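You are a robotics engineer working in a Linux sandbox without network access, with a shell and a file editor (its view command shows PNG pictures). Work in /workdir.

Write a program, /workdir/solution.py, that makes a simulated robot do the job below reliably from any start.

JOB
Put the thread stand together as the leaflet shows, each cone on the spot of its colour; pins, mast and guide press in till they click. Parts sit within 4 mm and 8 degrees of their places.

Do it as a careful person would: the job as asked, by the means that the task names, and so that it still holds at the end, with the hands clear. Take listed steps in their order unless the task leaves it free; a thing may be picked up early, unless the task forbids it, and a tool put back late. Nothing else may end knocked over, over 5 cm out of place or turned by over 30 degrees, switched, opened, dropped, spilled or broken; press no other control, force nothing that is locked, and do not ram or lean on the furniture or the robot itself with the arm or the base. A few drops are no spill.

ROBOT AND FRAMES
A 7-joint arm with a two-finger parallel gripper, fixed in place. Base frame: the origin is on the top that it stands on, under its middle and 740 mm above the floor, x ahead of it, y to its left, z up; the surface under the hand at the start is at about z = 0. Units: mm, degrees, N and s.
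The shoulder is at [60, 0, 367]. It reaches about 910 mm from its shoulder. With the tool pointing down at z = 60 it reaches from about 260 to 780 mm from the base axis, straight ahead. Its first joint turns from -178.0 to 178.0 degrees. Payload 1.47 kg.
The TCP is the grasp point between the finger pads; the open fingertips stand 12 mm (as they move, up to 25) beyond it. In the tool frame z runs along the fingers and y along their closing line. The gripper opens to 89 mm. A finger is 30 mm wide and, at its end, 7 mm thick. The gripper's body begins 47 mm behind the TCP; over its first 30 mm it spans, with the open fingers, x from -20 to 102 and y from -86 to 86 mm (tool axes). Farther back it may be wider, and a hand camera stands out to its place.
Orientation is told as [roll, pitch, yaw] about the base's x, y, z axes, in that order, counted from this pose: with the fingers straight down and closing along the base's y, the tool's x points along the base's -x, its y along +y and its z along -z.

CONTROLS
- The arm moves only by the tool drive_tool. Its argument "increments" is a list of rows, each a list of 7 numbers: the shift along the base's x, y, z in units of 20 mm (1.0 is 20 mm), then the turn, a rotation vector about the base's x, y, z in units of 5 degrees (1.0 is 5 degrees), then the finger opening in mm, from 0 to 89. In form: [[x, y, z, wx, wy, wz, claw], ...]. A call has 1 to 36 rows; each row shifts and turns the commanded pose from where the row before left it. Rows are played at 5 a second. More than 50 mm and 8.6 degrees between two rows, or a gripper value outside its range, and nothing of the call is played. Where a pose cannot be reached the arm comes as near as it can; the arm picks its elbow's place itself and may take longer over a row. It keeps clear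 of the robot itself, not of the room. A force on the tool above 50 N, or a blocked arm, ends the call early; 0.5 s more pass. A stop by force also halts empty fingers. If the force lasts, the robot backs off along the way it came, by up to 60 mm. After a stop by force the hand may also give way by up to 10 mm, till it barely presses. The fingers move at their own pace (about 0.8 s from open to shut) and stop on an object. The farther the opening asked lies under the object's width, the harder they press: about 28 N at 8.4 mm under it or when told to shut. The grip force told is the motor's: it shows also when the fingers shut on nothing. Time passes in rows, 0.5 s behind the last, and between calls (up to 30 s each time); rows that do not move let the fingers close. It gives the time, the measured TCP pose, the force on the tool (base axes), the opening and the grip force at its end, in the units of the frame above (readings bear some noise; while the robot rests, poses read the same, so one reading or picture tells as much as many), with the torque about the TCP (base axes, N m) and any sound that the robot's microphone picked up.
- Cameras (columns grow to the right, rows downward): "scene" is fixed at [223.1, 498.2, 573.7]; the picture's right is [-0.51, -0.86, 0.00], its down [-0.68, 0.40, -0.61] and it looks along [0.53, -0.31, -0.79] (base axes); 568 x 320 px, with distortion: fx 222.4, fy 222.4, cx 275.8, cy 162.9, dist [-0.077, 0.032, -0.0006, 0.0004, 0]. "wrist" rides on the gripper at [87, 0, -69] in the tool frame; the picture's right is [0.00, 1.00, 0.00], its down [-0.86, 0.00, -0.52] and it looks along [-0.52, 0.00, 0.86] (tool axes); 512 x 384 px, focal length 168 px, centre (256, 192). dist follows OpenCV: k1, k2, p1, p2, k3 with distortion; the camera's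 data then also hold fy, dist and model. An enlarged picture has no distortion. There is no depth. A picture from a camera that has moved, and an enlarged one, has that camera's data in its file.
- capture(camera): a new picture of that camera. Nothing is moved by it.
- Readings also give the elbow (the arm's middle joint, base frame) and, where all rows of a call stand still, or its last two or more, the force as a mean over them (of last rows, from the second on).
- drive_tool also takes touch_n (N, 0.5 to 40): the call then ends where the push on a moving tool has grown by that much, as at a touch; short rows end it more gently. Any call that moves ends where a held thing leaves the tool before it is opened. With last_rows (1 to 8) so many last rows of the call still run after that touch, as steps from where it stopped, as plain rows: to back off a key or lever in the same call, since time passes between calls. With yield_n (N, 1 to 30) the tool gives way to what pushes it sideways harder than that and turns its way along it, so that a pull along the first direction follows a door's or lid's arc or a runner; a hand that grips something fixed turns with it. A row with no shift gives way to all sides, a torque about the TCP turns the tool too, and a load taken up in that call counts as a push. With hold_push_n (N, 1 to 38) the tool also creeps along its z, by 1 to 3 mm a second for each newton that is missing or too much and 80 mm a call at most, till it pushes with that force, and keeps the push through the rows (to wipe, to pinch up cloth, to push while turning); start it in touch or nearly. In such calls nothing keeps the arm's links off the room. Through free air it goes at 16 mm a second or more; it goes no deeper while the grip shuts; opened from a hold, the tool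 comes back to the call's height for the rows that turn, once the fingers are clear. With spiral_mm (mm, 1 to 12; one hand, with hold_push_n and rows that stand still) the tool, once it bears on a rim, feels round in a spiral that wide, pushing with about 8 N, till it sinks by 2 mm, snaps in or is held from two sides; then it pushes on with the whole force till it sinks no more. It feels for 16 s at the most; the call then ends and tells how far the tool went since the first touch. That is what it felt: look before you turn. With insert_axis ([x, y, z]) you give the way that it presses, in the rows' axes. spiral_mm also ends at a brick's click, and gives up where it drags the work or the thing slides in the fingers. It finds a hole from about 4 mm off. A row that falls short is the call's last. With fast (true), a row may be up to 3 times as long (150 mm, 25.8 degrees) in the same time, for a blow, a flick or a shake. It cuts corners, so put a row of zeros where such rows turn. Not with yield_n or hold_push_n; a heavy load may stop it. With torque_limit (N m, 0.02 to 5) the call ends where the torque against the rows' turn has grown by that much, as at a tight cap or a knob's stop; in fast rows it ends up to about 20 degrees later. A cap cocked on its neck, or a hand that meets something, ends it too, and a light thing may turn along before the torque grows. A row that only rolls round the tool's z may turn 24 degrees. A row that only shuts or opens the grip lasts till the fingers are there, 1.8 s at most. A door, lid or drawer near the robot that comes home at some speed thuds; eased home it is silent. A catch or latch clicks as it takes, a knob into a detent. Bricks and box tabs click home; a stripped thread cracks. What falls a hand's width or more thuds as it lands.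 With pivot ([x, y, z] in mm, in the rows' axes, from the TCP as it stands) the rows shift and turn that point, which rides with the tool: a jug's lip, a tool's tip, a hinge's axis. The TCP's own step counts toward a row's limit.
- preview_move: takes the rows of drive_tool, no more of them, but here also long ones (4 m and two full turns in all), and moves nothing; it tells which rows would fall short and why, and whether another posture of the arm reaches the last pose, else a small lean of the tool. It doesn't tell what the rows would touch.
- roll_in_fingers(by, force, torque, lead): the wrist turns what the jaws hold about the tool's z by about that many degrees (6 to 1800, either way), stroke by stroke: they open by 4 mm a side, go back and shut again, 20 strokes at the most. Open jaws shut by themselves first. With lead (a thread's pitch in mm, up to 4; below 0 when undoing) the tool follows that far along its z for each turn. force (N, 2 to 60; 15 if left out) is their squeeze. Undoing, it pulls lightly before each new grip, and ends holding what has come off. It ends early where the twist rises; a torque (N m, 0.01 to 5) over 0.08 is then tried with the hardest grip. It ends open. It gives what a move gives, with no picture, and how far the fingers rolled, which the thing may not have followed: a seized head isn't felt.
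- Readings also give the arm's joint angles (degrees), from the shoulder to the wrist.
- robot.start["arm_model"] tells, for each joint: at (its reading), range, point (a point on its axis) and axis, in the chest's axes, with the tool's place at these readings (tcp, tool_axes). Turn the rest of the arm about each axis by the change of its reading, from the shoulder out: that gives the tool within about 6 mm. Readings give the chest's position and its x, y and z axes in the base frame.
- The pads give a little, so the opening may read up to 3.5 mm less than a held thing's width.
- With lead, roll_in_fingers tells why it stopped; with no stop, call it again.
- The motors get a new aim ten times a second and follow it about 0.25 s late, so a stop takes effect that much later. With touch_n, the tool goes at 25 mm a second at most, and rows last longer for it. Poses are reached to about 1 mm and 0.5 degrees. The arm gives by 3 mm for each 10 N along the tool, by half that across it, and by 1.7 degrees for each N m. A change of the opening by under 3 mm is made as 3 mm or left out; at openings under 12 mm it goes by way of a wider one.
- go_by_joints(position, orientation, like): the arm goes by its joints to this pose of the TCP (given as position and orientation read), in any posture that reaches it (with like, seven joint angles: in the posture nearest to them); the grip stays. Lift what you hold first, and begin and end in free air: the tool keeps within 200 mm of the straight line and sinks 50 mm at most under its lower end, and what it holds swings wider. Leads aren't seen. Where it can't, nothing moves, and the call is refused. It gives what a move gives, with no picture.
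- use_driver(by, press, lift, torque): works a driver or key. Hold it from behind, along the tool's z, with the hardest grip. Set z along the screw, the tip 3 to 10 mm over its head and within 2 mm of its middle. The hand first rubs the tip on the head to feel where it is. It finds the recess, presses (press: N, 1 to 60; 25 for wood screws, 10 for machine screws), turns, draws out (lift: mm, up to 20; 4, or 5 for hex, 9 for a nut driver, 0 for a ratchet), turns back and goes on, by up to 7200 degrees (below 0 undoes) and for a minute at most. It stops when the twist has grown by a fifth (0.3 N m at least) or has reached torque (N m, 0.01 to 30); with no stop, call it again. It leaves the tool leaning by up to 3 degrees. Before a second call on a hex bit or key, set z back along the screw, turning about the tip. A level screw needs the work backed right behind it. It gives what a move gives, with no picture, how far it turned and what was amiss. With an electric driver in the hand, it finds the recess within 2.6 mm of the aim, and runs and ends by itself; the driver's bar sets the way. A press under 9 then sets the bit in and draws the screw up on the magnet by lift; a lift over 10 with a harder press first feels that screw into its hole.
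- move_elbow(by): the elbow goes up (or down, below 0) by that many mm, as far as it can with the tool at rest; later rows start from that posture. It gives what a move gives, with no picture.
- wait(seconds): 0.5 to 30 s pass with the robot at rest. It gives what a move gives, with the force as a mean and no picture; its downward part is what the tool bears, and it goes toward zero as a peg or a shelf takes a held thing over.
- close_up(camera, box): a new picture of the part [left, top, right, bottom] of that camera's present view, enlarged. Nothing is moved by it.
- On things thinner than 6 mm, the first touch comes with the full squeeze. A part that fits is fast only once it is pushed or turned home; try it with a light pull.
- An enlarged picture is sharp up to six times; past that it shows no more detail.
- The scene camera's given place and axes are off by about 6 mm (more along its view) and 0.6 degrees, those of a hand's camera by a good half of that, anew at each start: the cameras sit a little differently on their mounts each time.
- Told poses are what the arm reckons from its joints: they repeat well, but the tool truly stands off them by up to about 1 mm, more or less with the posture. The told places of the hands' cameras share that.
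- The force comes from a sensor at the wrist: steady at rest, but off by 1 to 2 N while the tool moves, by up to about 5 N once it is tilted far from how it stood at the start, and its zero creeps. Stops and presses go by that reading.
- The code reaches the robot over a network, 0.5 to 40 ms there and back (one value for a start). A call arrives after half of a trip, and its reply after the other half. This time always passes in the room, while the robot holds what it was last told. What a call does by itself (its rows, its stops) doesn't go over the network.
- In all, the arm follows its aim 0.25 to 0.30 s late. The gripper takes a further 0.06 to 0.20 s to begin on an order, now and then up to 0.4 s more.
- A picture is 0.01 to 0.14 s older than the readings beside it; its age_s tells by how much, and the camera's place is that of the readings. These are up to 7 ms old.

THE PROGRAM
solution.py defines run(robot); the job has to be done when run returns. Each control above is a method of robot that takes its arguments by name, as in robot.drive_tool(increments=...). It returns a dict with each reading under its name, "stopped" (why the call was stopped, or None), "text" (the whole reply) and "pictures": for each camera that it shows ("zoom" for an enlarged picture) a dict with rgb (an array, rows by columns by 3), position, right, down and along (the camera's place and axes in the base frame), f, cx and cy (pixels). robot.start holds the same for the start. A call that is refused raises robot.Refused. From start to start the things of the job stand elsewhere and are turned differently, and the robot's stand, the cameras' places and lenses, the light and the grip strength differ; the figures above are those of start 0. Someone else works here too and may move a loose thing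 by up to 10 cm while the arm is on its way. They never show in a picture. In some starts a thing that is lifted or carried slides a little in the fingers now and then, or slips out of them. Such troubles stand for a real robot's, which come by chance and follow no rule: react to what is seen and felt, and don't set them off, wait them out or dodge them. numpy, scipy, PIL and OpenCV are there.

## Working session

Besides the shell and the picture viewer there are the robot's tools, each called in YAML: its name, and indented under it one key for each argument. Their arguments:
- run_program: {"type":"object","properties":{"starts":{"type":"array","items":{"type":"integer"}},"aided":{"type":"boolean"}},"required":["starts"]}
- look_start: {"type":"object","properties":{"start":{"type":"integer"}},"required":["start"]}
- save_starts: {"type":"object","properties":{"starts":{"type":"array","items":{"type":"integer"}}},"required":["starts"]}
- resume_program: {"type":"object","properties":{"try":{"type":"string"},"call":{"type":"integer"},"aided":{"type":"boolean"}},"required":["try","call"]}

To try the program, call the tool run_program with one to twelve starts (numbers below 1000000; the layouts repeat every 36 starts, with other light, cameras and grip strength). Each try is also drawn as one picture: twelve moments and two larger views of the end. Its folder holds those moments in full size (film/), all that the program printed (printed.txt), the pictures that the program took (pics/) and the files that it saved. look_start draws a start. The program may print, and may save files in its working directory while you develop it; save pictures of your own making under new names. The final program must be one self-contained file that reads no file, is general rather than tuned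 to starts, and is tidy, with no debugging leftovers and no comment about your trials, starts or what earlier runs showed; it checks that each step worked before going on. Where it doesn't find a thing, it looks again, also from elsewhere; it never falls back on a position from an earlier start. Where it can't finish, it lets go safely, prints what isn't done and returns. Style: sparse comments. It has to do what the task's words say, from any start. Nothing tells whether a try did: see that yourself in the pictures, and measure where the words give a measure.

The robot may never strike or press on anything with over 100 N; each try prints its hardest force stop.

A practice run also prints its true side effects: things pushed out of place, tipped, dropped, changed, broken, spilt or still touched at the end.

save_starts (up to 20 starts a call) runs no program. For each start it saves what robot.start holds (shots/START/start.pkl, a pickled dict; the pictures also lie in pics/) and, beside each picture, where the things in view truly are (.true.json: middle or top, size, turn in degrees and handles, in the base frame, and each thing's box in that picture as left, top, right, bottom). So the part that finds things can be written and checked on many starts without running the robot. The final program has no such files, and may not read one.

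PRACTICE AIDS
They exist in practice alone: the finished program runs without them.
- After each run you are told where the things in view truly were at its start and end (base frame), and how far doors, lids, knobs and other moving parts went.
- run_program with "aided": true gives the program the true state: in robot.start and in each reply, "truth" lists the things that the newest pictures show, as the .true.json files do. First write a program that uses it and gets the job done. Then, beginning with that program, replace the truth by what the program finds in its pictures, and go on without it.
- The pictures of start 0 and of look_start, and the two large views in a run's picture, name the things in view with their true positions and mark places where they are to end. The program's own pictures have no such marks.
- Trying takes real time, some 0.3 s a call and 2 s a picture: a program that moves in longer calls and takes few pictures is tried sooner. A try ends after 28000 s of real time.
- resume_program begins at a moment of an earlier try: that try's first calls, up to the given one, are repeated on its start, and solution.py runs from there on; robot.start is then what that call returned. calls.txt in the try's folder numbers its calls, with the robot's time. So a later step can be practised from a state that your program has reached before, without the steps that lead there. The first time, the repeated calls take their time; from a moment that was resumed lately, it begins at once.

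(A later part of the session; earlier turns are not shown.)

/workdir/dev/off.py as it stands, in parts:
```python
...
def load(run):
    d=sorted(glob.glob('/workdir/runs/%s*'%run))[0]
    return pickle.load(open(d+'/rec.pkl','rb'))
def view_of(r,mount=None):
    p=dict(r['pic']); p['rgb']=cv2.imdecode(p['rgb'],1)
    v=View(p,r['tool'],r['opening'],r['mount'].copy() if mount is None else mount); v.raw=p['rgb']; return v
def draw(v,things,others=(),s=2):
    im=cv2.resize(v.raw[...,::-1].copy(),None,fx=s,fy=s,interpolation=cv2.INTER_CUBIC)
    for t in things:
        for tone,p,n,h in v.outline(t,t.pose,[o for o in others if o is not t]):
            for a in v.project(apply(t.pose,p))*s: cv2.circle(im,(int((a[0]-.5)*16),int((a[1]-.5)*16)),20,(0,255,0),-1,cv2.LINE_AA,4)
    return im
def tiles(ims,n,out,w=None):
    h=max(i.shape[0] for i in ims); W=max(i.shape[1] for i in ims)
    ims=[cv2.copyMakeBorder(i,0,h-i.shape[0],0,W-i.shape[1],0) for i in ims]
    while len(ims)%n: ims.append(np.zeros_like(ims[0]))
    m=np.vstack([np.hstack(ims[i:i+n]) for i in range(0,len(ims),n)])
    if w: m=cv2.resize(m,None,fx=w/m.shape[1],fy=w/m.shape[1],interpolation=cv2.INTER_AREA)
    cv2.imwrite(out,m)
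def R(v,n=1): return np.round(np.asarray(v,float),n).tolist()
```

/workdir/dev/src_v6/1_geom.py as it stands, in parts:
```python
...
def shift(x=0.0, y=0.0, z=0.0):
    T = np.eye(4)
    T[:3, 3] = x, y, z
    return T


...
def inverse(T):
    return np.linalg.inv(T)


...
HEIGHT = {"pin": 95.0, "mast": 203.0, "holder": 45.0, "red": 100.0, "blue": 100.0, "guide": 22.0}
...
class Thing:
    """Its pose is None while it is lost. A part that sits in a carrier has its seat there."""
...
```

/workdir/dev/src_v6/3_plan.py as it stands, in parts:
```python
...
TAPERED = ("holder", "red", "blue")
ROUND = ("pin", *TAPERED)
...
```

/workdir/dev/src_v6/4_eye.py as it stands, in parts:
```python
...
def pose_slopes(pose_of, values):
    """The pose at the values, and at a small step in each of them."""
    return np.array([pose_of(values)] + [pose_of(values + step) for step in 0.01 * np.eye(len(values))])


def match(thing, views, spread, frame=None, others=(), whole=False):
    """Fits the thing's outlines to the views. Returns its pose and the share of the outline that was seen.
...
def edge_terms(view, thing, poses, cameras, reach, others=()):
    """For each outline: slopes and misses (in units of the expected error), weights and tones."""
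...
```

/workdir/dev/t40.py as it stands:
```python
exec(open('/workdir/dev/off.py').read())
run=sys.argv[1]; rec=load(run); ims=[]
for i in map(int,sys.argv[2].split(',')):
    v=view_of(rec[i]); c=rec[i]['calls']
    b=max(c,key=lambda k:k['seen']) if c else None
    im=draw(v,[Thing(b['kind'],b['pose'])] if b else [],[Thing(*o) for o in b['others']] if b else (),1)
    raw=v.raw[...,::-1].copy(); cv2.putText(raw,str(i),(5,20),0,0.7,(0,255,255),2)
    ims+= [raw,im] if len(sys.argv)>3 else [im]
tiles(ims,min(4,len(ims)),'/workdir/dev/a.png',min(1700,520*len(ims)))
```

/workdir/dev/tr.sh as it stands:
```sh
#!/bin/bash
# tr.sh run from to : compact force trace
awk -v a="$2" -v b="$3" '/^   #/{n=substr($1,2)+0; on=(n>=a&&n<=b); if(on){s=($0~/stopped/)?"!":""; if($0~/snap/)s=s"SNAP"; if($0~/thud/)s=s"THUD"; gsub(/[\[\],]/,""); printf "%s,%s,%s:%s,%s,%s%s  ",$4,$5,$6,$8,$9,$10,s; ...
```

```bash
cd /workdir; awk '/#80[5-9] |#81[0-4] /{print}' runs/033_start132/log.txt | cut -c1-150; echo; awk '/^> take holder call 1128/{p=1} p&&/^ fit|^> (put|lower|rel|insp)|^< (lower|plan)/{print} /#1556 /{if(p)exit}' runs/033_start132/log.txt | grep -v ' base ' | awk '/^ fit/{if($2!=v){if(best)print best; best="";s=0;v=$2} if($6>s){s=$6;best=$0}; next} {if(best)print best; best=""; s=0; print}' | cut -c1-125; dev/tr.sh 033_start132 1176 1192 | cut -c1-170
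```

```text
   #805 drive [0.7, -4.4, 9.4] [114.8, -248.4, 100.1] F [-1.0, -0.1, -0.6] w 9.9 28.1 
   #808 drive 3 [113.2, -246.2, 107.9] F [-0.2, -0.5, -1.9] w 9.9 28.0 
   #811 drive [-0.2, -2.0, 0.2] [112.8, -248.3, 107.9] F [0.5, -0.4, -1.1] w 1.5 2.0 
   #813 drive 8 [113.0, -248.5, 108.9] F [0.2, -0.5, -1.3] w 0.0 22.3 stopped in row 1: the held thing left the tool; the commanded pose is 

< plan 29.0 250 -30 17.0 True
 fit v169 n1 holder seen 0.91 at [265.8, 50.1, 22.5] tilt 0 moved [-0.1, -0.2, 0.0] [0.0, 0.0, 0.0]
 fit v170 n1 holder seen 0.92 at [266.0, 50.1, 22.5] tilt 0 moved [0.3, -0.1, 0.0] [0.0, 0.0, 0.0]
> put call 1154
 fit v173 n1 holder seen 0.39 at [-15.3, -250.4, 163.2] tilt 4 moved [0.2, 2.0, -3.5] [3.9, -0.6, -0.0]
 fit v175 n1 holder seen 0.39 at [-13.8, -251.3, 130.8] tilt 3 moved [0.2, 1.9, 0.1] [3.2, -0.4, 0.0]
> lower holder 21.2 call 1165
 fit v176 n1 holder seen 0.46 at [-15.3, -254.5, 47.3] tilt 4 moved [-0.3, -1.9, -4.6] [-3.7, 0.6, 0.0]
< lower False
 fit v177 n1 holder seen 0.38 at [-15.2, -251.6, 125.9] tilt 0 moved [-0.0, -0.0, -3.9] [0.3, -0.0, -0.0]
> lower holder 21.2 call 1200
 fit v178 n1 holder seen 0.50 at [-15.0, -253.8, 47.7] tilt 4 moved [0.4, 2.2, -4.1] [4.4, -0.8, -0.0]
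< lower False
 fit v179 n1 holder seen 0.41 at [-14.8, -249.4, 126.0] tilt 4 moved [-0.3, -0.6, 0.6] [-0.9, 0.3, 0.0]
> lower holder 21.2 call 1228
 fit v180 n1 holder seen 0.55 at [-14.3, -252.7, 46.2] tilt 1 moved [0.8, 2.9, -2.3] [5.0, -1.2, 0.1]
< lower False
 fit v181 n1 holder seen 0.47 at [-13.9, -247.8, 128.1] tilt 4 moved [1.1, 4.3, -0.9] [7.0, -1.6, 0.0]
> lower holder 21.2 call 1286
 fit v182 n1 holder seen 0.57 at [-14.9, -253.6, 46.5] tilt 2 moved [0.4, 1.0, -0.3] [1.6, -0.4, 0.0]
< lower False
 fit v183 n1 holder seen 0.43 at [-14.0, -250.7, 129.3] tilt 8 moved [0.7, 5.4, -0.5] [8.7, -1.3, 0.1]
> lower holder 21.2 call 1343
 fit v184 n1 holder seen 0.64 at [-15.6, -252.9, 48.9] tilt 5 moved [0.8, 2.8, -0.4] [4.8, -1.2, 0.1]
< lower False
 fit v185 n1 holder seen 0.55 at [-15.7, -249.9, 129.9] tilt 5 moved [0.7, 5.2, -1.2] [8.7, -1.5, -0.0]
> lower holder 21.2 call 1399
< lower False
 fit v186 n1 holder seen 0.77 at [-14.9, -250.5, 129.6] tilt 1 moved [1.5, 9.5, 0.7] [13.8, -2.2, -0.2]
> lower holder 21.2 call 1412
 fit v187 n1 holder seen 0.64 at [-15.3, -249.2, 48.2] tilt 1 moved [0.1, -0.4, -0.3] [-0.6, -0.1, 0.0]
< lower False
 fit v188 n1 holder seen 0.74 at [-15.8, -250.4, 129.8] tilt 1 moved [0.1, 0.6, -0.1] [1.1, -0.1, -0.0]
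> lower holder 21.2 call 1451
< lower False
 fit v189 n1 holder seen 0.69 at [-15.4, -249.0, 130.6] tilt 11 moved [0.8, 7.2, 0.2] [11.4, -1.5, -0.1]
> lower holder 21.2 call 1470
 fit v190 n1 holder seen 1.00 at [-15.2, -249.3, 45.8] tilt 0 moved [-0.1, -0.4, -1.2] [0.1, 0.0, -0.0]
< lower True
> release call 1550
> inspect holder call 1552
 fit v192 n1 holder seen 0.83 at [-14.8, -249.3, 45.0] tilt 1 moved [-0.2, 1.7, 1.3] [-0.5, -0.2, -0.0]
< plan 29.0 0 -30 17.0 True
 fit v194 n1 holder seen 0.83 at [193.7, -64.1, 22.5] tilt 0 moved [0.0, -0.3, 0.0] [0.0, 0.0, 0.0]
 fit v195 n1 holder seen 0.85 at [193.0, -64.2, 22.5] tilt 0 moved [-0.6, -0.1, 0.0] [0.0, 0.0, 0.0]
> put call 1579
 fit v198 n1 holder seen 0.68 at [112.3, -244.7, 165.6] tilt 2 moved [0.9, -0.6, -0.4] [-1.3, -2.1, -0.0]
 fit v200 n1 holder seen 0.63 at [111.8, -244.4, 135.5] tilt 2 moved [-0.4, -0.3, 14.2] [-0.1, 0.5, 0.0]
> lower holder 21.2 call 1589
< lower True
> release call 1639
> inspect holder call 1641
 fit v202 n1 holder seen 0.90 at [112.8, -243.5, 43.1] tilt 0 moved [-0.1, 0.7, -0.6] [0.0, 0.1, 0.0]
< plan 68 180 -10 14.0 True
 fit v204 n1 red seen 0.98 at [324.3, -438.3, 50.0] tilt 0 moved [0.2, -0.0, 0.0] [0.0, 0.0, 0.0]
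 fit v205 n1 red seen 0.96 at [324.4, -438.0, 50.0] tilt 0 moved [0.1, 0.3, 0.0] [0.0, 0.0, 0.0]
> put call 1668
 fit v208 n1 red seen 0.87 at [-13.9, -251.0, 193.7] tilt 0 moved [-0.0, 0.2, -0.0] [-0.0, -0.2, 0.0]
 fit v210 n1 red seen 0.87 at [-15.4, -250.9, 161.7] tilt 0 moved [-0.1, 0.3, 0.1] [0.0, -0.2, 0.0]
> lower red 25.8 call 1681
< lower True
> release call 1699
> inspect red call 1701
 fit v212 n1 red seen 0.94 at [-15.3, -251.8, 76.0] tilt 0 moved [-0.5, -0.7, 0.2] [-0.1, 0.0, -0.0]
< plan 68 310 -10 14.0 True
 fit v214 n1 blue seen 0.92 at [189.3, -361.8, 50.0] tilt 0 moved [-0.1, -0.0, 0.0] [0.0, 0.0, 0.0]
 fit v215 n1 blue seen 0.95 at [189.0, -361.7, 50.0] tilt 0 moved [-0.3, 0.1, 0.0] [0.0, 0.0, 0.0]
> put call 1728
 fit v218 n1 blue seen 0.90 at [113.2, -244.6, 193.6] tilt 0 moved [-0.2, 0.2, 0.1] [0.1, -0.1, -0.0]
 fit v220 n1 blue seen 0.86 at [113.0, -243.7, 162.2] tilt 0 moved [-0.4, 0.2, 0.0] [0.1, -0.1, -0.0]
> lower blue 25.8 call 1740
 fit v221 n1 blue seen 0.86 at [113.3, -245.2, 77.1] tilt 0 moved [-0.1, -0.5, 13.3] [-0.3, -0.0, 0.0]
< lower True
> release call 1760
> inspect blue call 1762
 fit v223 n1 blue seen 0.94 at [112.6, -244.6, 75.5] tilt 0 moved [-0.3, -0.4, -0.3] [-0.1, -0.2, 0.0]
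< plan 12 180 0 16.0 True
 fit v225 n1 guide seen 0.91 at [134.1, -499.9, 11.0] tilt 0 moved [0.7, -0.7, 0.0] [0.0, 0.0, -0.1]
> put call 1786
 fit v229 n1 guide seen 0.61 at [48.8, -248.0, 258.5] tilt 0 moved [-0.7, 0.0, 11.4] [-0.0, 0.2, 0.0]
 fit v231 n1 guide seen 0.64 at [48.7, -248.2, 230.7] tilt 0 moved [-0.3, 0.2, 0.2] [-0.0, 0.2, -0.1]
> lower guide 195.2 call 1799
< lower True
> release call 1830
> inspect guide call 1832
0.3,-1.4,-16.0:140.0,F,0.5  
< push 12.099999999999994
-16.4,-261.3,74.4:0.6,-2.0,-3.6!  
> push 8 12 call 1177
0.0,-1.4,-16.6:74.0,F,1.0  -0.9,-0.4,-16.4:73.8,F,-0.3  0.2,-0.4,-16.4:73.8,F,-0.5  0.2,-0.4,-16.7:73.5,F,1.4  
0.3,-0.4,-16.7:73.5,F,1.0  0.0,-1.2,-16.8:73.7,F,1.3  0.3,-0.6,-16.8:73.6,F,1.2  0.4,-0.6,-16.8:73.3,F,0.5  
-1.8,4.2,-16.9:73.4,F,-0.1  
< push 1.1000000000000085
> push 13.462799437609416 5 call 1187
0.0,-1.2,-16.7:73.4,F,-0.6  0.1,-0.6,-16.8:73.4,F,0.9  -0.5,-0.4,-16.6:73.0,F,-0.6  0.1,1.8,-16.5:73.2,F,-0.6  
< push 0.5
 fit v176 n1 holder seen 0.39 at [-15.1, -254.1, 47.9] tilt 0 moved [0.1, 0.0, -4.1] [0.1, -0.1, -0.0]
 fit v176 n1 holder seen 0.39 at [-15.1, -254.0, 47.7] tilt 0 moved [0.2, 0.2, 10.8] [0.2, -0.1, -0.0]
 fit v176 n1 holder seen 0.14 at [-15.4, -254.1, 30.2] tilt 0 moved [-0.2, 0.0, 8.2] [0.0, 0.2, 0.0]
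 fit v176 n1 holder seen 0.45 at [-15.3, -254.8, 47.5] tilt 4 moved [-0.4, -2.3, -0.3] [-4.0, 0.7, 0.0]
 fit v176 n1 holder seen 0.46 at [-15.3, -254.5, 47.3] tilt 4 moved [-0.3, -1.9, -4.6] [-3.7, 0.6, 0.0]
< lower False
```

```bash
cd /workdir; export OMP_NUM_THREADS=1 OPENBLAS_NUM_THREADS=1; cat > dev/t42.py <<'E'
exec(open('/workdir/dev/off.py').read())
rec=load('033_start132')
for i in (54,57,59,60,61):
    r=rec[i]; v=view_of(r); b=max(r['calls'],key=lambda k:k['seen']); oth=[Thing(*o) for o in b['others']]
    print(i,'tool z',R(v.tool[2,3]),'tip',R(b['pose'][:3,3]),'seen',R(b['seen'],2))
    for dz in (0,-2,-3.7,-5.5):
        t=Thing('pin',shift(z=dz)@b['pose'])
        p,s=match(t,[v],(3,0.35,0,0.25,4,0),b['frame'],oth)
        terms=list(edge_terms(v,Thing('pin',p),pose_slopes(lambda x:p@shift(z=x[0]),np.zeros(1)),[v.camera]*2,0.6,oth))
        sl,mi,w,to=map(np.concatenate,zip(*terms))
        loc=inverse(b['frame'])@p
        print('   dz',dz,'tip',R(p[:3,3]),'tilt',R(np.degrees(np.arccos(p[2,2]))),'x at pad',R(loc[0,3]-loc[2,3]*loc[0,2]/loc[2,2]),'seen',R(s,2),'cost',R((w*np.minimum(mi**2,4)).sum()/w.sum(),2))
print(R(rec[60]['mount'][:3,3],2),R(Rotation.from_matrix(rec[60]['mount'][:3,:3]).as_rotvec(degrees=True),2))
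E
python3 dev/t42.py
```

```text
54 tool z 123.8 tip [114.3, -250.9, 64.5] seen 0.63
   dz 0 tip [114.3, -251.3, 64.6] tilt 4.7 x at pad -0.3 seen 0.65 cost 1.3
   dz -2 tip [113.9, -249.4, 62.5] tilt 4.1 x at pad -1.7 seen 0.7 cost 1.28
   dz -3.7 tip [113.6, -247.4, 60.8] tilt 2.8 x at pad -2.6 seen 0.54 cost 1.77
   dz -5.5 tip [113.0, -244.9, 58.9] tilt 0.6 x at pad -3.0 seen 0.52 cost 1.85
57 tool z 122.8 tip [113.0, -248.9, 38.1] seen 0.7
   dz 0 tip [113.0, -249.4, 38.1] tilt 1.6 x at pad -0.1 seen 0.58 cost 1.59
   dz -2 tip [112.8, -248.7, 36.2] tilt 3.9 x at pad -4.3 seen 0.61 cost 1.45
   dz -3.7 tip [112.7, -248.2, 34.8] tilt 6.0 x at pad -7.8 seen 0.73 cost 1.43
   dz -5.5 tip [111.9, -244.2, 32.6] tilt 2.2 x at pad -0.2 seen 0.59 cost 1.27
59 tool z 113.7 tip [112.9, -246.6, 28.7] seen 0.66
   dz 0 tip [112.9, -247.2, 28.8] tilt 0.7 x at pad -0.5 seen 0.64 cost 1.61
   dz -2 tip [112.7, -246.4, 26.9] tilt 2.9 x at pad -4.4 seen 0.6 cost 1.56
   dz -3.7 tip [112.3, -244.3, 25.1] tilt 0.6 x at pad -3.3 seen 0.64 cost 1.56
   dz -5.5 tip [111.7, -241.8, 23.4] tilt 2.7 x at pad -1.0 seen 0.51 cost 1.51
60 tool z 109.7 tip [113.9, -248.0, 24.9] seen 0.66
   dz 0 tip [114.0, -248.3, 24.9] tilt 1.3 x at pad -0.1 seen 0.64 cost 1.59
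   dz -2 tip [113.9, -247.8, 23.1] tilt 3.8 x at pad -4.2 seen 0.69 cost 1.43
   dz -3.7 tip [113.3, -245.2, 21.5] tilt 4.4 x at pad -8.0 seen 0.8 cost 1.0
   dz -5.5 tip [112.9, -243.2, 19.4] tilt 1.8 x at pad -1.0 seen 0.53 cost 1.52
61 tool z 101.5 tip [113.5, -248.4, 17.0] seen 0.6
   dz 0 tip [113.3, -248.7, 17.0] tilt 0.5 x at pad -0.1 seen 0.64 cost 1.55
   dz -2 tip [113.2, -248.1, 15.1] tilt 2.1 x at pad -4.3 seen 0.63 cost 1.46
   dz -3.7 tip [112.7, -245.6, 13.4] tilt 1.4 x at pad -1.9 seen 0.57 cost 1.43
   dz -5.5 tip [112.2, -243.5, 11.7] tilt 4.1 x at pad -0.1 seen 0.57 cost 1.46
[-0.85, 0.14, 1.33] [-0.02, 0.03, -0.05]
```

```bash
cd /workdir; export OMP_NUM_THREADS=1 OPENBLAS_NUM_THREADS=1; python3 dev/t40.py 033_start132 173,176,186,190 raw; sed -n '/^> take holder call 1128/,/^> lower holder/p' runs/033_start132/log.txt | grep '^   #' | cut -c1-120
```

```text
   #1129 drive 2 [49.6, -249.9, 243.8] F [0.4, 0.4, -0.6] w 60.1 0.2 
   #1132 drive [0.0, -0.0, 30.0] [49.6, -249.3, 273.9] F [0.4, 0.3, -0.5] w 60.1 0.1 
   #1133 drive 28 [274.0, 90.4, 273.7] F [0.1, 1.0, 1.9] w 60.1 0.0 
   #1134 go_by 0 [273.9, 90.0, 273.2] F [0.0, 1.2, 1.8] w 60.1 0.0 
   #1137 drive 5 [273.9, 90.7, 100.4] F [0.0, 0.5, 1.8] w 60.1 0.1 
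   #1140 drive 7 [271.3, 74.0, 71.6] F [-0.1, 0.7, 1.5] w 60.1 0.0 
   #1143 drive 7 [267.9, 57.7, 43.4] F [-0.1, 0.8, 1.4] w 60.1 0.0 
   #1144 drive [-0.1, 0.7, 0.3] [267.5, 59.0, 43.6] F [-0.3, 0.6, 1.4] w 60.1 0.1 
   #1145 drive [0.3, -0.6, 0.1] [268.6, 58.5, 44.5] F [0.1, 0.8, 1.1] w 60.1 0.1 
   #1146 drive [-0.8, -0.1, -0.8] [266.9, 58.2, 43.2] F [0.0, 1.0, 1.3] w 60.1 0.0 
   #1147 drive 2 [267.0, 58.3, 43.2] F [-0.1, 0.9, 1.4] w 31.7 27.9 
   #1148 drive 4 [267.1, 58.2, 63.8] F [-0.5, 0.8, 0.9] w 31.7 28.0 
   #1150 drive 7 [267.3, 58.0, 308.0] F [0.3, 1.3, 1.4] w 31.7 27.6 
   #1151 drive 26 [-16.0, -259.6, 307.6] F [0.6, 0.7, -2.4] w 30.4 27.7 
   #1154 drive 4 [-16.8, -259.6, 187.8] F [0.4, 0.8, -2.7] w 28.8 28.0 
   #1159 drive 8 [-15.3, -259.9, 155.7] F [0.4, 0.8, -3.0] w 28.8 28.5 
   #1164 drive [-0.9, 0.6, -2.9] [-16.4, -259.6, 153.2] F [0.5, 0.6, -2.9] w 28.8 27.9 
   #1165 drive [0.4, 0.0, -1.2] [-16.4, -259.8, 152.0] F [0.4, 0.6, -2.8] w 28.8 28.2 
```

View /workdir/dev/a.png

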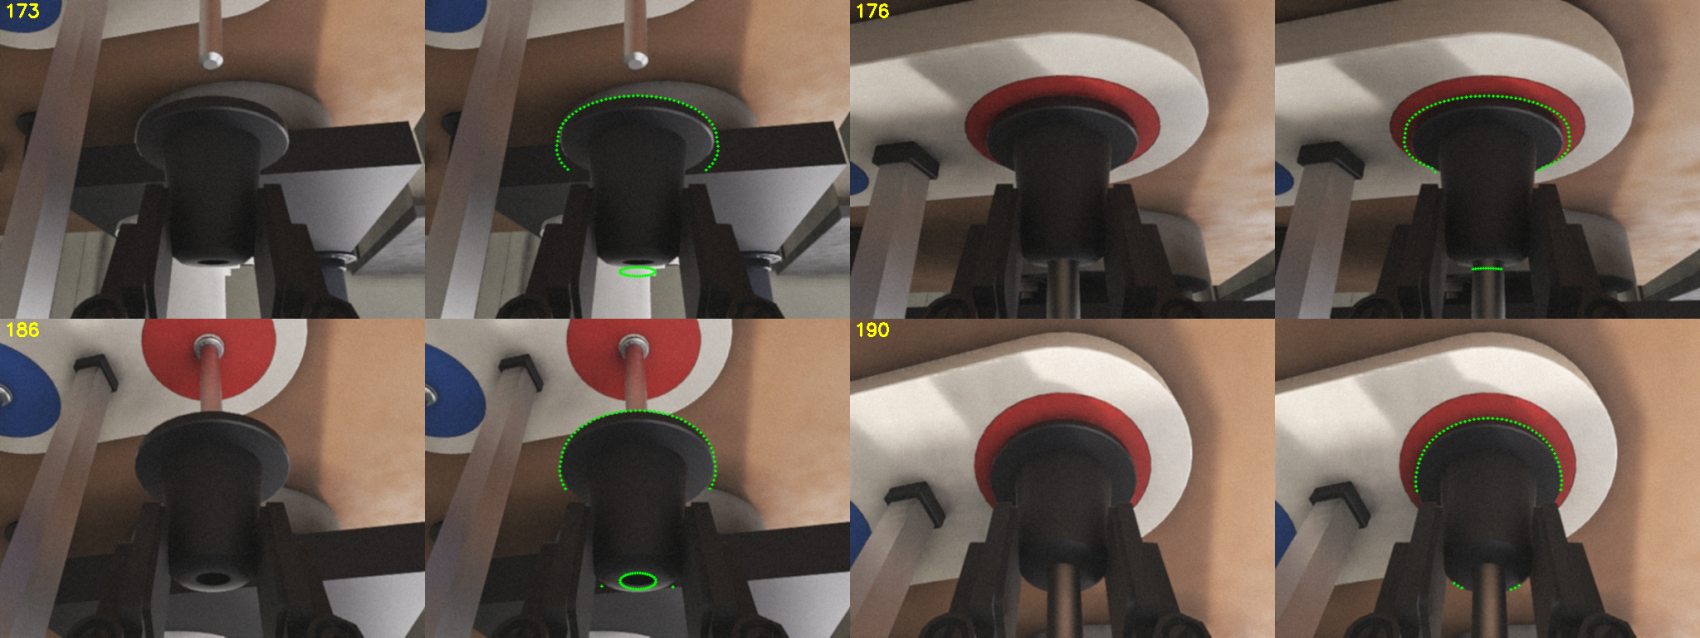

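```bash
cd /workdir; export OMP_NUM_THREADS=1 OPENBLAS_NUM_THREADS=1; cat > dev/mkheld.py <<'E'
# collects in-hand views (first fit = usual hold) of all recorded runs -> dev/held.pkl
exec(open('/workdir/dev/off.py').read())
out=[]
for d in sorted(glob.glob('/workdir/runs/0[23]*')):
    if not os.path.exists(d+'/rec.pkl'): continue
    name=os.path.basename(d)
    if int(name[:3]) not in (22,24,25,26,27,33,34,35,36): continue
    rec=pickle.load(open(d+'/rec.pkl','rb'))
    for i,r in enumerate(rec):
        c=r['calls']
        if c and c[0]['spread'][1]==0.35 and c[0]['spread'][2]==7 and c[0]['kind'] in HEIGHT:
            out.append((name,i,r))
pickle.dump(out,open('/workdir/dev/held.pkl','wb')); print(len(out))
for name,i,r in out:
    c=r['calls']; b=max(c[:3],key=lambda k:k['seen']); slide=c[0]['start'][2,3]-b['pose'][2,3]
    lean=np.degrees(np.arccos(-r['tool'][2,2]))
    if (abs(slide)>3 or b['seen']<0.5) and not (name=='033_start132' and 60<i<150): print(name[9:],i,c[0]['kind'],'lean %.0f slide %.0f seen %.2f'%(lean,slide,b['seen']),end=' | ')
E
python3 dev/mkheld.py | fold -w 200
```

```text
599
100 44 pin lean 0 slide 47 seen 0.46 | 100 54 pin lean 10 slide -1 seen 0.35 | 101 44 pin lean 10 slide 0 seen 0.48 | 101 54 pin lean 10 slide 49 seen 0.51 | 102 174 guide lean 0 slide 4 seen 0.78 | 1
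02 176 guide lean 0 slide 4 seen 0.74 | 103 44 pin lean 0 slide 12 seen 0.88 | 103 46 pin lean 1 slide 12 seen 0.80 | 103 54 pin lean 10 slide 50 seen 0.44 | 103 56 pin lean 10 slide 21 seen 0.60 | 10
4 46 pin lean 0 slide 18 seen 0.45 | 105 54 pin lean 10 slide 1 seen 0.41 | 105 86 holder lean 30 slide 4 seen 0.70 | 105 88 holder lean 30 slide 4 seen 0.70 | 105 116 guide lean 0 slide -1 seen 0.46 
| 108 135 guide lean 1 slide -2 seen 0.50 | 110 54 pin lean 10 slide -0 seen 0.50 | 111 46 pin lean 4 slide 19 seen 0.68 | 112 87 holder lean 29 slide 1 seen 0.43 | 112 88 holder lean 29 slide 4 seen 
0.55 | 112 89 holder lean 27 slide 1 seen 0.43 | 112 97 red lean 10 slide 4 seen 0.94 | 112 99 red lean 11 slide 4 seen 0.88 | 113 86 holder lean 26 slide 3 seen 0.61 | 113 114 guide lean 0 slide 3 se
en 0.56 | 114 56 pin lean 10 slide 21 seen 0.67 | 119 54 pin lean 10 slide -0 seen 0.41 | 119 74 holder lean 30 slide 2 seen 0.42 | 119 104 blue lean 10 slide 17 seen 0.95 | 119 106 blue lean 10 slide
 17 seen 0.97 | 121 54 pin lean 10 slide 0 seen 0.45 | 121 64 mast lean 0 slide 3 seen 0.94 | 121 86 holder lean 30 slide 2 seen 0.43 | 121 88 holder lean 30 slide 2 seen 0.38 | 121 89 holder lean 26 
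slide 2 seen 0.45 | 127 54 pin lean 10 slide 1 seen 0.46 | 127 56 pin lean 12 slide 23 seen 0.50 | 128 148 blue lean 0 slide 8 seen 0.89 | 128 150 blue lean 0 slide 8 seen 0.94 | 129 60 pin lean 10 sl
ide 49 seen 0.46 | 129 70 pin lean 10 slide 2 seen 0.42 | 129 72 pin lean 9 slide 23 seen 0.48 | 129 73 pin lean 6 slide 1 seen 0.42 | 129 74 pin lean 6 slide 14 seen 0.60 | 130 54 pin lean 10 slide 1
 seen 0.46 | 130 56 pin lean 10 slide 21 seen 0.61 | 131 44 pin lean 10 slide -0 seen 0.49 | 132 57 pin lean 10 slide 22 seen 0.70 | 132 59 pin lean 11 slide 22 seen 0.66 | 132 60 pin lean 11 slide 22
 seen 0.66 | 132 173 holder lean 30 slide 4 seen 0.32 | 132 175 holder lean 30 slide 4 seen 0.31 | 132 176 holder lean 30 slide 4 seen 0.39 | 132 177 holder lean 30 slide 4 seen 0.38 | 132 178 holder 
lean 30 slide 4 seen 0.38 | 132 179 holder lean 30 slide 4 seen 0.35 | 132 180 holder lean 25 slide 4 seen 0.52 | 132 181 holder lean 26 slide 5 seen 0.45 | 132 182 holder lean 29 slide 5 seen 0.53 | 
132 183 holder lean 29 slide 4 seen 0.34 | 132 184 holder lean 20 slide 5 seen 0.46 | 132 185 holder lean 21 slide 4 seen 0.23 | 132 186 holder lean 16 slide 8 seen 0.19 | 132 187 holder lean 16 slide
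 16 seen 0.54 | 132 188 holder lean 16 slide 4 seen 0.19 | 132 189 holder lean 15 slide 2 seen 0.20 | 132 190 holder lean 3 slide 12 seen 0.27 | 132 229 guide lean 0 slide 4 seen 0.61 | 132 231 guide 
lean 0 slide 4 seen 0.57 | 133 56 pin lean 10 slide 22 seen 0.62 | 133 74 holder lean 30 slide 0 seen 0.48 | 
```

```bash
cd /workdir; export OMP_NUM_THREADS=1 OPENBLAS_NUM_THREADS=1; cat > dev/t43.py <<'E'
exec(open('/workdir/dev/off.py').read())
H={(n[9:],i):r for n,i,r in pickle.load(open('/workdir/dev/held.pkl','rb'))}
ims=[]
for a in sys.argv[1:]:
    n,i=a.split(':'); r=H[n,int(i)]; v=view_of(r); b=max(r['calls'][:3],key=lambda k:k['seen'])
    im=draw(v,[Thing(b['kind'],b['pose'])],[Thing(*o) for o in b['others']],1); cv2.putText(im,a,(5,20),0,0.7,(0,255,255),2)
    ims.append(im[:,110:400])
tiles(ims,min(6,len(ims)),'/workdir/dev/a.png')
E
python3 dev/t43.py 114:56 130:56 133:56 127:56 103:56 129:72 101:54 100:44 111:46 104:46 119:74 121:88; for r in 033_start130 033_start133; do awk '/^> put/{k++} k==2&&/^ fit.*pin|^< lower|^> lower|stopped|snap/{print}' runs/$r/log.txt | cut -c1-140 | head -14; done
```

```text
 fit v54 n1 pin seen 0.46 at [247.9, -203.8, 107.9] tilt 1 moved [0.3, -0.2, -0.6] [-0.2, -0.2, 0.0]
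 fit v54 n1 pin seen 0.24 at [247.5, -203.4, 105.3] tilt 1 moved [-0.8, 0.9, 11.8] [0.5, 0.6, -0.0]
 fit v54 n1 pin seen 0.38 at [248.5, -204.6, 61.0] tilt 1 moved [1.2, -1.1, -17.5] [-0.6, -0.7, 0.0]
 fit v54 n1 pin seen 0.29 at [247.7, -203.6, 105.5] tilt 1 moved [-1.2, 1.2, -2.4] [1.1, 1.2, -0.0]
 fit v54 n1 pin seen 0.24 at [247.1, -203.2, 100.6] tilt 5 moved [-3.9, 3.7, -7.7] [3.8, 3.9, -0.0]
 fit v56 n1 pin seen 0.59 at [248.0, -204.9, 76.7] tilt 0 moved [0.1, -0.3, -1.1] [-0.2, -0.2, -0.0]
 fit v56 n1 pin seen 0.61 at [248.4, -205.0, 56.6] tilt 1 moved [0.8, -0.7, -6.2] [-0.5, -0.6, -0.0]
 fit v56 n1 pin seen 0.58 at [248.0, -204.5, 54.9] tilt 1 moved [-0.2, 0.3, 7.1] [0.2, 0.1, 0.0]
 fit v56 n1 pin seen 0.48 at [247.6, -204.6, 74.6] tilt 3 moved [-2.0, 1.9, -2.1] [1.9, 2.0, 0.0]
 fit v56 n1 pin seen 0.52 at [248.4, -205.3, 80.3] tilt 4 moved [2.3, -2.4, 3.2] [-2.3, -2.4, -0.0]
> lower pin 8.7 call 190
   #221 drive [0.0, -0.2, -1.3] [248.4, -204.5, 70.5] F [0.3, -2.2, 13.3] w 9.9 28.1 heard: snap
< lower True
 fit v58 n1 pin seen 0.83 at [248.7, -204.9, 56.1] tilt 1 moved [0.1, 0.1, -0.1] [0.3, 1.1, -0.0]
 fit v54 n1 pin seen 0.55 at [431.3, 73.9, 107.5] tilt 0 moved [-0.0, 0.3, -0.8] [0.2, -0.1, 0.0]
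 fit v54 n1 pin seen 0.41 at [431.0, 73.4, 104.9] tilt 1 moved [-0.8, -1.1, 11.5] [-0.8, 0.5, -0.0]
 fit v54 n1 pin seen 0.41 at [431.4, 73.9, 58.2] tilt 0 moved [-0.0, 0.1, -20.2] [-0.0, 0.0, -0.0]
 fit v54 n1 pin seen 0.44 at [430.7, 73.1, 105.6] tilt 5 moved [-2.6, -4.6, -1.8] [-4.6, 2.4, -0.0]
 fit v54 n1 pin seen 0.46 at [430.8, 73.3, 106.5] tilt 4 moved [-1.8, -3.1, -1.8] [-3.2, 1.7, -0.0]
 fit v56 n1 pin seen 0.62 at [432.5, 72.4, 78.0] tilt 0 moved [-0.1, -0.0, 0.6] [-0.1, 0.0, 0.0]
 fit v56 n1 pin seen 0.62 at [432.6, 72.7, 55.3] tilt 0 moved [0.4, 0.8, -7.0] [0.6, -0.3, -0.0]
 fit v56 n1 pin seen 0.09 at [432.3, 72.3, 41.6] tilt 0 moved [-0.1, -0.0, -5.8] [-0.0, 0.0, 0.0]
> lower pin 8.7 call 192
   #220 drive [0.2, 0.1, -1.4] [432.6, 73.5, 72.0] F [-0.9, 0.1, 11.6] w 10.1 27.5 heard: snap
< lower True
 fit v58 n1 pin seen 0.88 at [432.2, 72.5, 56.3] tilt 0 moved [0.0, -0.1, 0.1] [-0.2, -0.2, -0.0]
```

View /workdir/dev/a.png

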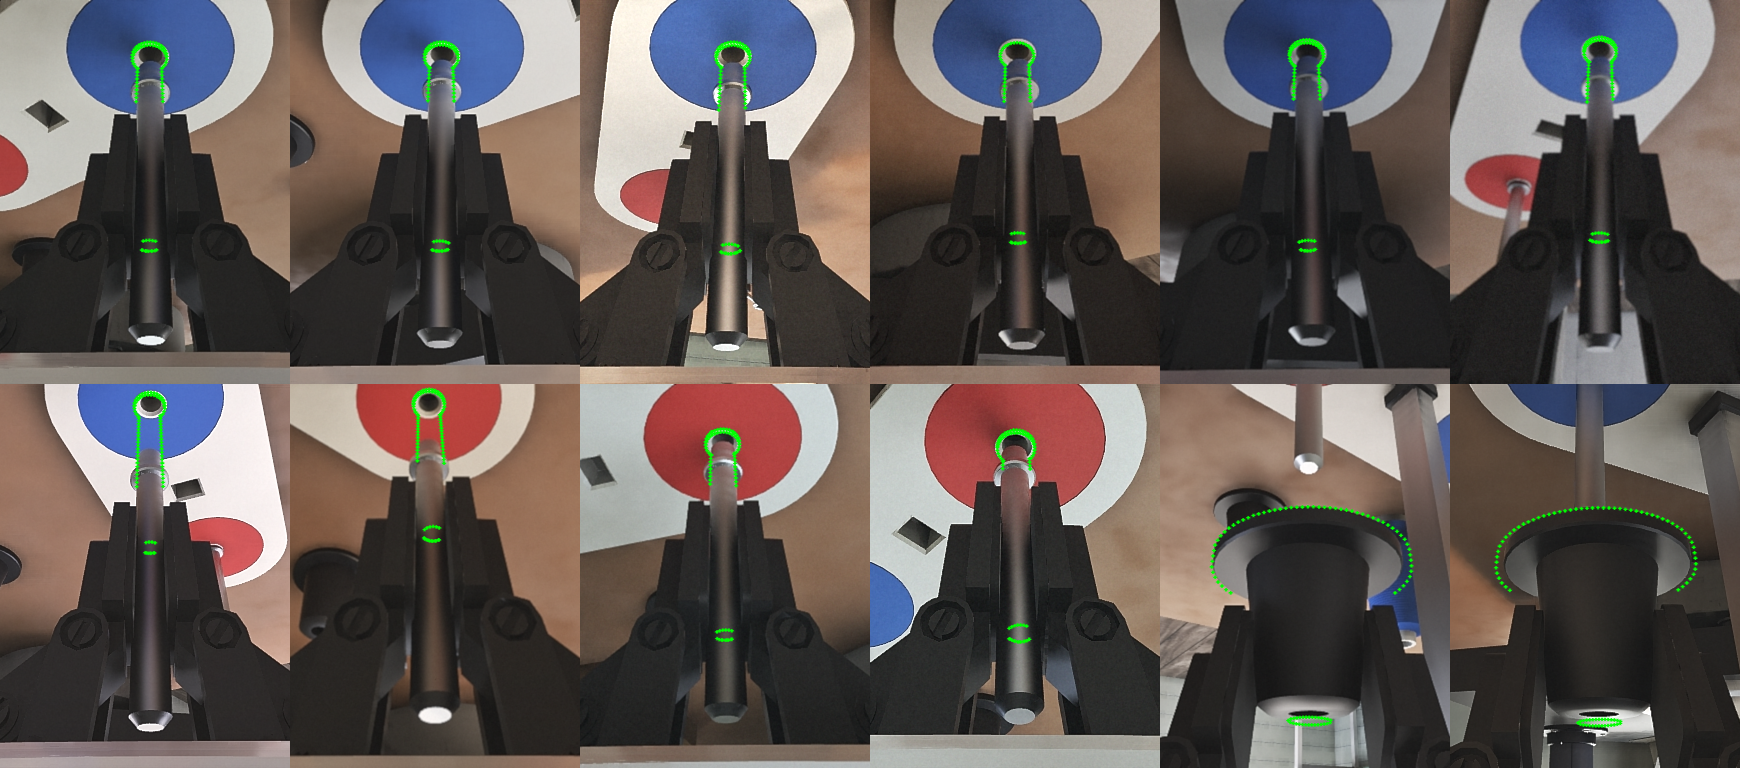

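```bash
cd /workdir; export OMP_NUM_THREADS=1 OPENBLAS_NUM_THREADS=1; cat > dev/t44.py <<'E'
exec(open('/workdir/dev/off.py').read())
H=pickle.load(open('/workdir/dev/held.pkl','rb'))
for name,i,r in H:
    c=r['calls']; kind=c[0]['kind']
    if kind=='pin' or kind=='mast': continue
    b=max(c,key=lambda k:k['seen']); t=max(c[:3],key=lambda k:k['seen']); lean=np.degrees(np.arccos(-r['tool'][2,2]))
    slide=c[0]['start'][2,3]-t['pose'][2,3]
    if t['seen']>0.62 and slide<3: continue
    if name=='033_start132' and 177<i<186: continue
    v=view_of(r); oth=[Thing(*o) for o in b['others']]; F=c[0]['frame']
    fits=[match(Thing(kind,p),[v],(4,0.35,7,0.8 if kind in TAPERED else .25,6,0 if kind in ROUND else .4),F,oth) for p in (c[0]['start'],t['pose'])]
    p,s=max(fits,key=lambda f:f[1]); D=inverse(F)@p@inverse(c[0]['start'])@F
    print(name[9:],i,kind[:4],'L%.0f'%lean,'%.2f %.2f -> %.2f'%(t['seen'],b['seen'],s),'x%.1f z%.1f s%.0f'%(D[0,3],D[2,3],np.degrees(np.arctan2(D[0,2],D[2,2]))),end=' | ')
E
python3 dev/t44.py | fold -w 210
```

```text
100 88 hold L30 0.60 0.60 -> 0.72 x-1.0 z-0.2 s-0 | 102 174 guid L0 0.78 0.78 -> 0.77 x0.0 z4.4 s-0 | 102 176 guid L0 0.74 0.74 -> 0.76 x0.1 z3.9 s-0 | 105 86 hold L30 0.70 0.70 -> 0.80 x-0.4 z4.4 s-2 | 105 88 
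hold L30 0.70 0.70 -> 0.73 x-0.2 z4.3 s-1 | 105 116 guid L0 0.46 0.51 -> 0.53 x1.8 z-3.0 s2 | 105 118 guid L0 0.55 0.62 -> 0.62 x1.8 z-3.1 s2 | 108 93 hold L30 0.52 0.65 -> 0.85 x-2.8 z2.4 s1 | 108 133 guid L0 
0.58 0.65 -> 0.59 x1.0 z-2.8 s2 | 108 135 guid L1 0.50 0.61 -> 0.63 x1.0 z-2.6 s2 | 111 84 hold L30 0.61 0.61 -> 0.65 x0.2 z-1.2 s-2 | 112 84 hold L30 0.55 0.63 -> 0.74 x-4.6 z4.5 s1 | 112 86 hold L30 0.51 0.55
 -> 0.79 x-4.6 z4.2 s2 | 112 87 hold L29 0.43 0.55 -> 0.74 x-3.5 z3.7 s-4 | 112 88 hold L29 0.55 0.62 -> 0.78 x-4.4 z4.8 s-1 | 112 89 hold L27 0.43 0.64 -> 0.71 x-5.0 z4.7 s-2 | 112 97 red L10 0.94 0.94 -> 0.93
 x-0.7 z3.7 s1 | 112 99 red L11 0.88 0.88 -> 0.87 x-0.5 z3.8 s1 | 113 84 hold L30 0.52 0.80 -> 0.84 x-2.8 z3.7 s-1 | 113 86 hold L26 0.61 0.61 -> 0.81 x-2.8 z3.7 s-0 | 113 114 guid L0 0.56 0.56 -> 0.68 x2.8 z0.
5 s2 | 113 116 guid L0 0.53 0.53 -> 0.64 x2.6 z0.4 s2 | 116 114 guid L0 0.61 0.61 -> 0.64 x1.8 z-2.7 s2 | 119 74 hold L30 0.42 0.42 -> 0.73 x-3.3 z4.4 s1 | 119 76 hold L30 0.59 0.61 -> 0.78 x-3.7 z3.8 s0 | 119 
104 blue L10 0.95 0.95 -> 0.95 x-0.2 z17.0 s-0 | 119 106 blue L10 0.97 0.97 -> 0.98 x-0.6 z17.2 s-0 | 121 78 hold L30 0.60 0.66 -> 0.62 x0.3 z-0.3 s0 | 121 86 hold L30 0.43 0.45 -> 0.60 x-3.1 z4.2 s2 | 121 88 h
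old L30 0.38 0.54 -> 0.66 x-3.5 z4.3 s1 | 121 89 hold L26 0.45 0.61 -> 0.58 x-0.3 z2.3 s-5 | 122 108 hold L30 0.54 0.61 -> 0.62 x-1.2 z0.1 s1 | 122 110 hold L30 0.57 0.65 -> 0.68 x-1.5 z0.4 s1 | 123 114 guid L1
0 0.61 0.61 -> 0.63 x-1.4 z1.1 s3 | 123 116 guid L10 0.51 0.57 -> 0.52 x-3.1 z2.8 s-0 | 127 74 hold L30 0.60 0.60 -> 0.76 x1.4 z-0.8 s1 | 128 148 blue L0 0.89 0.89 -> 0.90 x0.0 z7.6 s-0 | 128 150 blue L0 0.94 0
.94 -> 0.93 x-0.0 z7.5 s-0 | 131 114 guid L10 0.61 0.61 -> 0.60 x-0.4 z0.0 s-1 | 132 173 hold L30 0.32 0.39 -> 0.60 x-4.1 z6.7 s-2 | 132 175 hold L30 0.31 0.39 -> 0.67 x-5.1 z7.7 s1 | 132 176 hold L30 0.39 0.46
 -> 0.79 x-7.3 z9.6 s-0 | 132 177 hold L30 0.38 0.38 -> 0.64 x-5.1 z8.2 s2 | 132 186 hold L16 0.19 0.77 -> 0.92 x-5.3 z7.9 s-9 | 132 187 hold L16 0.54 0.64 -> 0.73 x-5.0 z7.8 s-8 | 132 188 hold L16 0.19 0.74 ->
 0.90 x-5.5 z8.3 s-10 | 132 189 hold L15 0.20 0.69 -> 0.54 x-10.4 z8.8 s-12 | 132 190 hold L3 0.27 1.00 -> 0.64 x-8.1 z8.0 s-14 | 132 198 hold L30 0.60 0.68 -> 0.71 x-0.9 z1.2 s1 | 132 229 guid L0 0.61 0.61 -> 
0.63 x1.8 z1.8 s1 | 132 231 guid L0 0.57 0.64 -> 0.65 x1.1 z3.3 s1 | 133 74 hold L30 0.48 0.59 -> 0.67 x1.8 z0.1 s-0 | 133 76 hold L29 0.56 0.74 -> 0.70 x1.5 z-0.2 s-0 | 133 116 guid L9 0.59 0.63 -> 0.64 x1.4 z
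-1.0 s-0 | 
```

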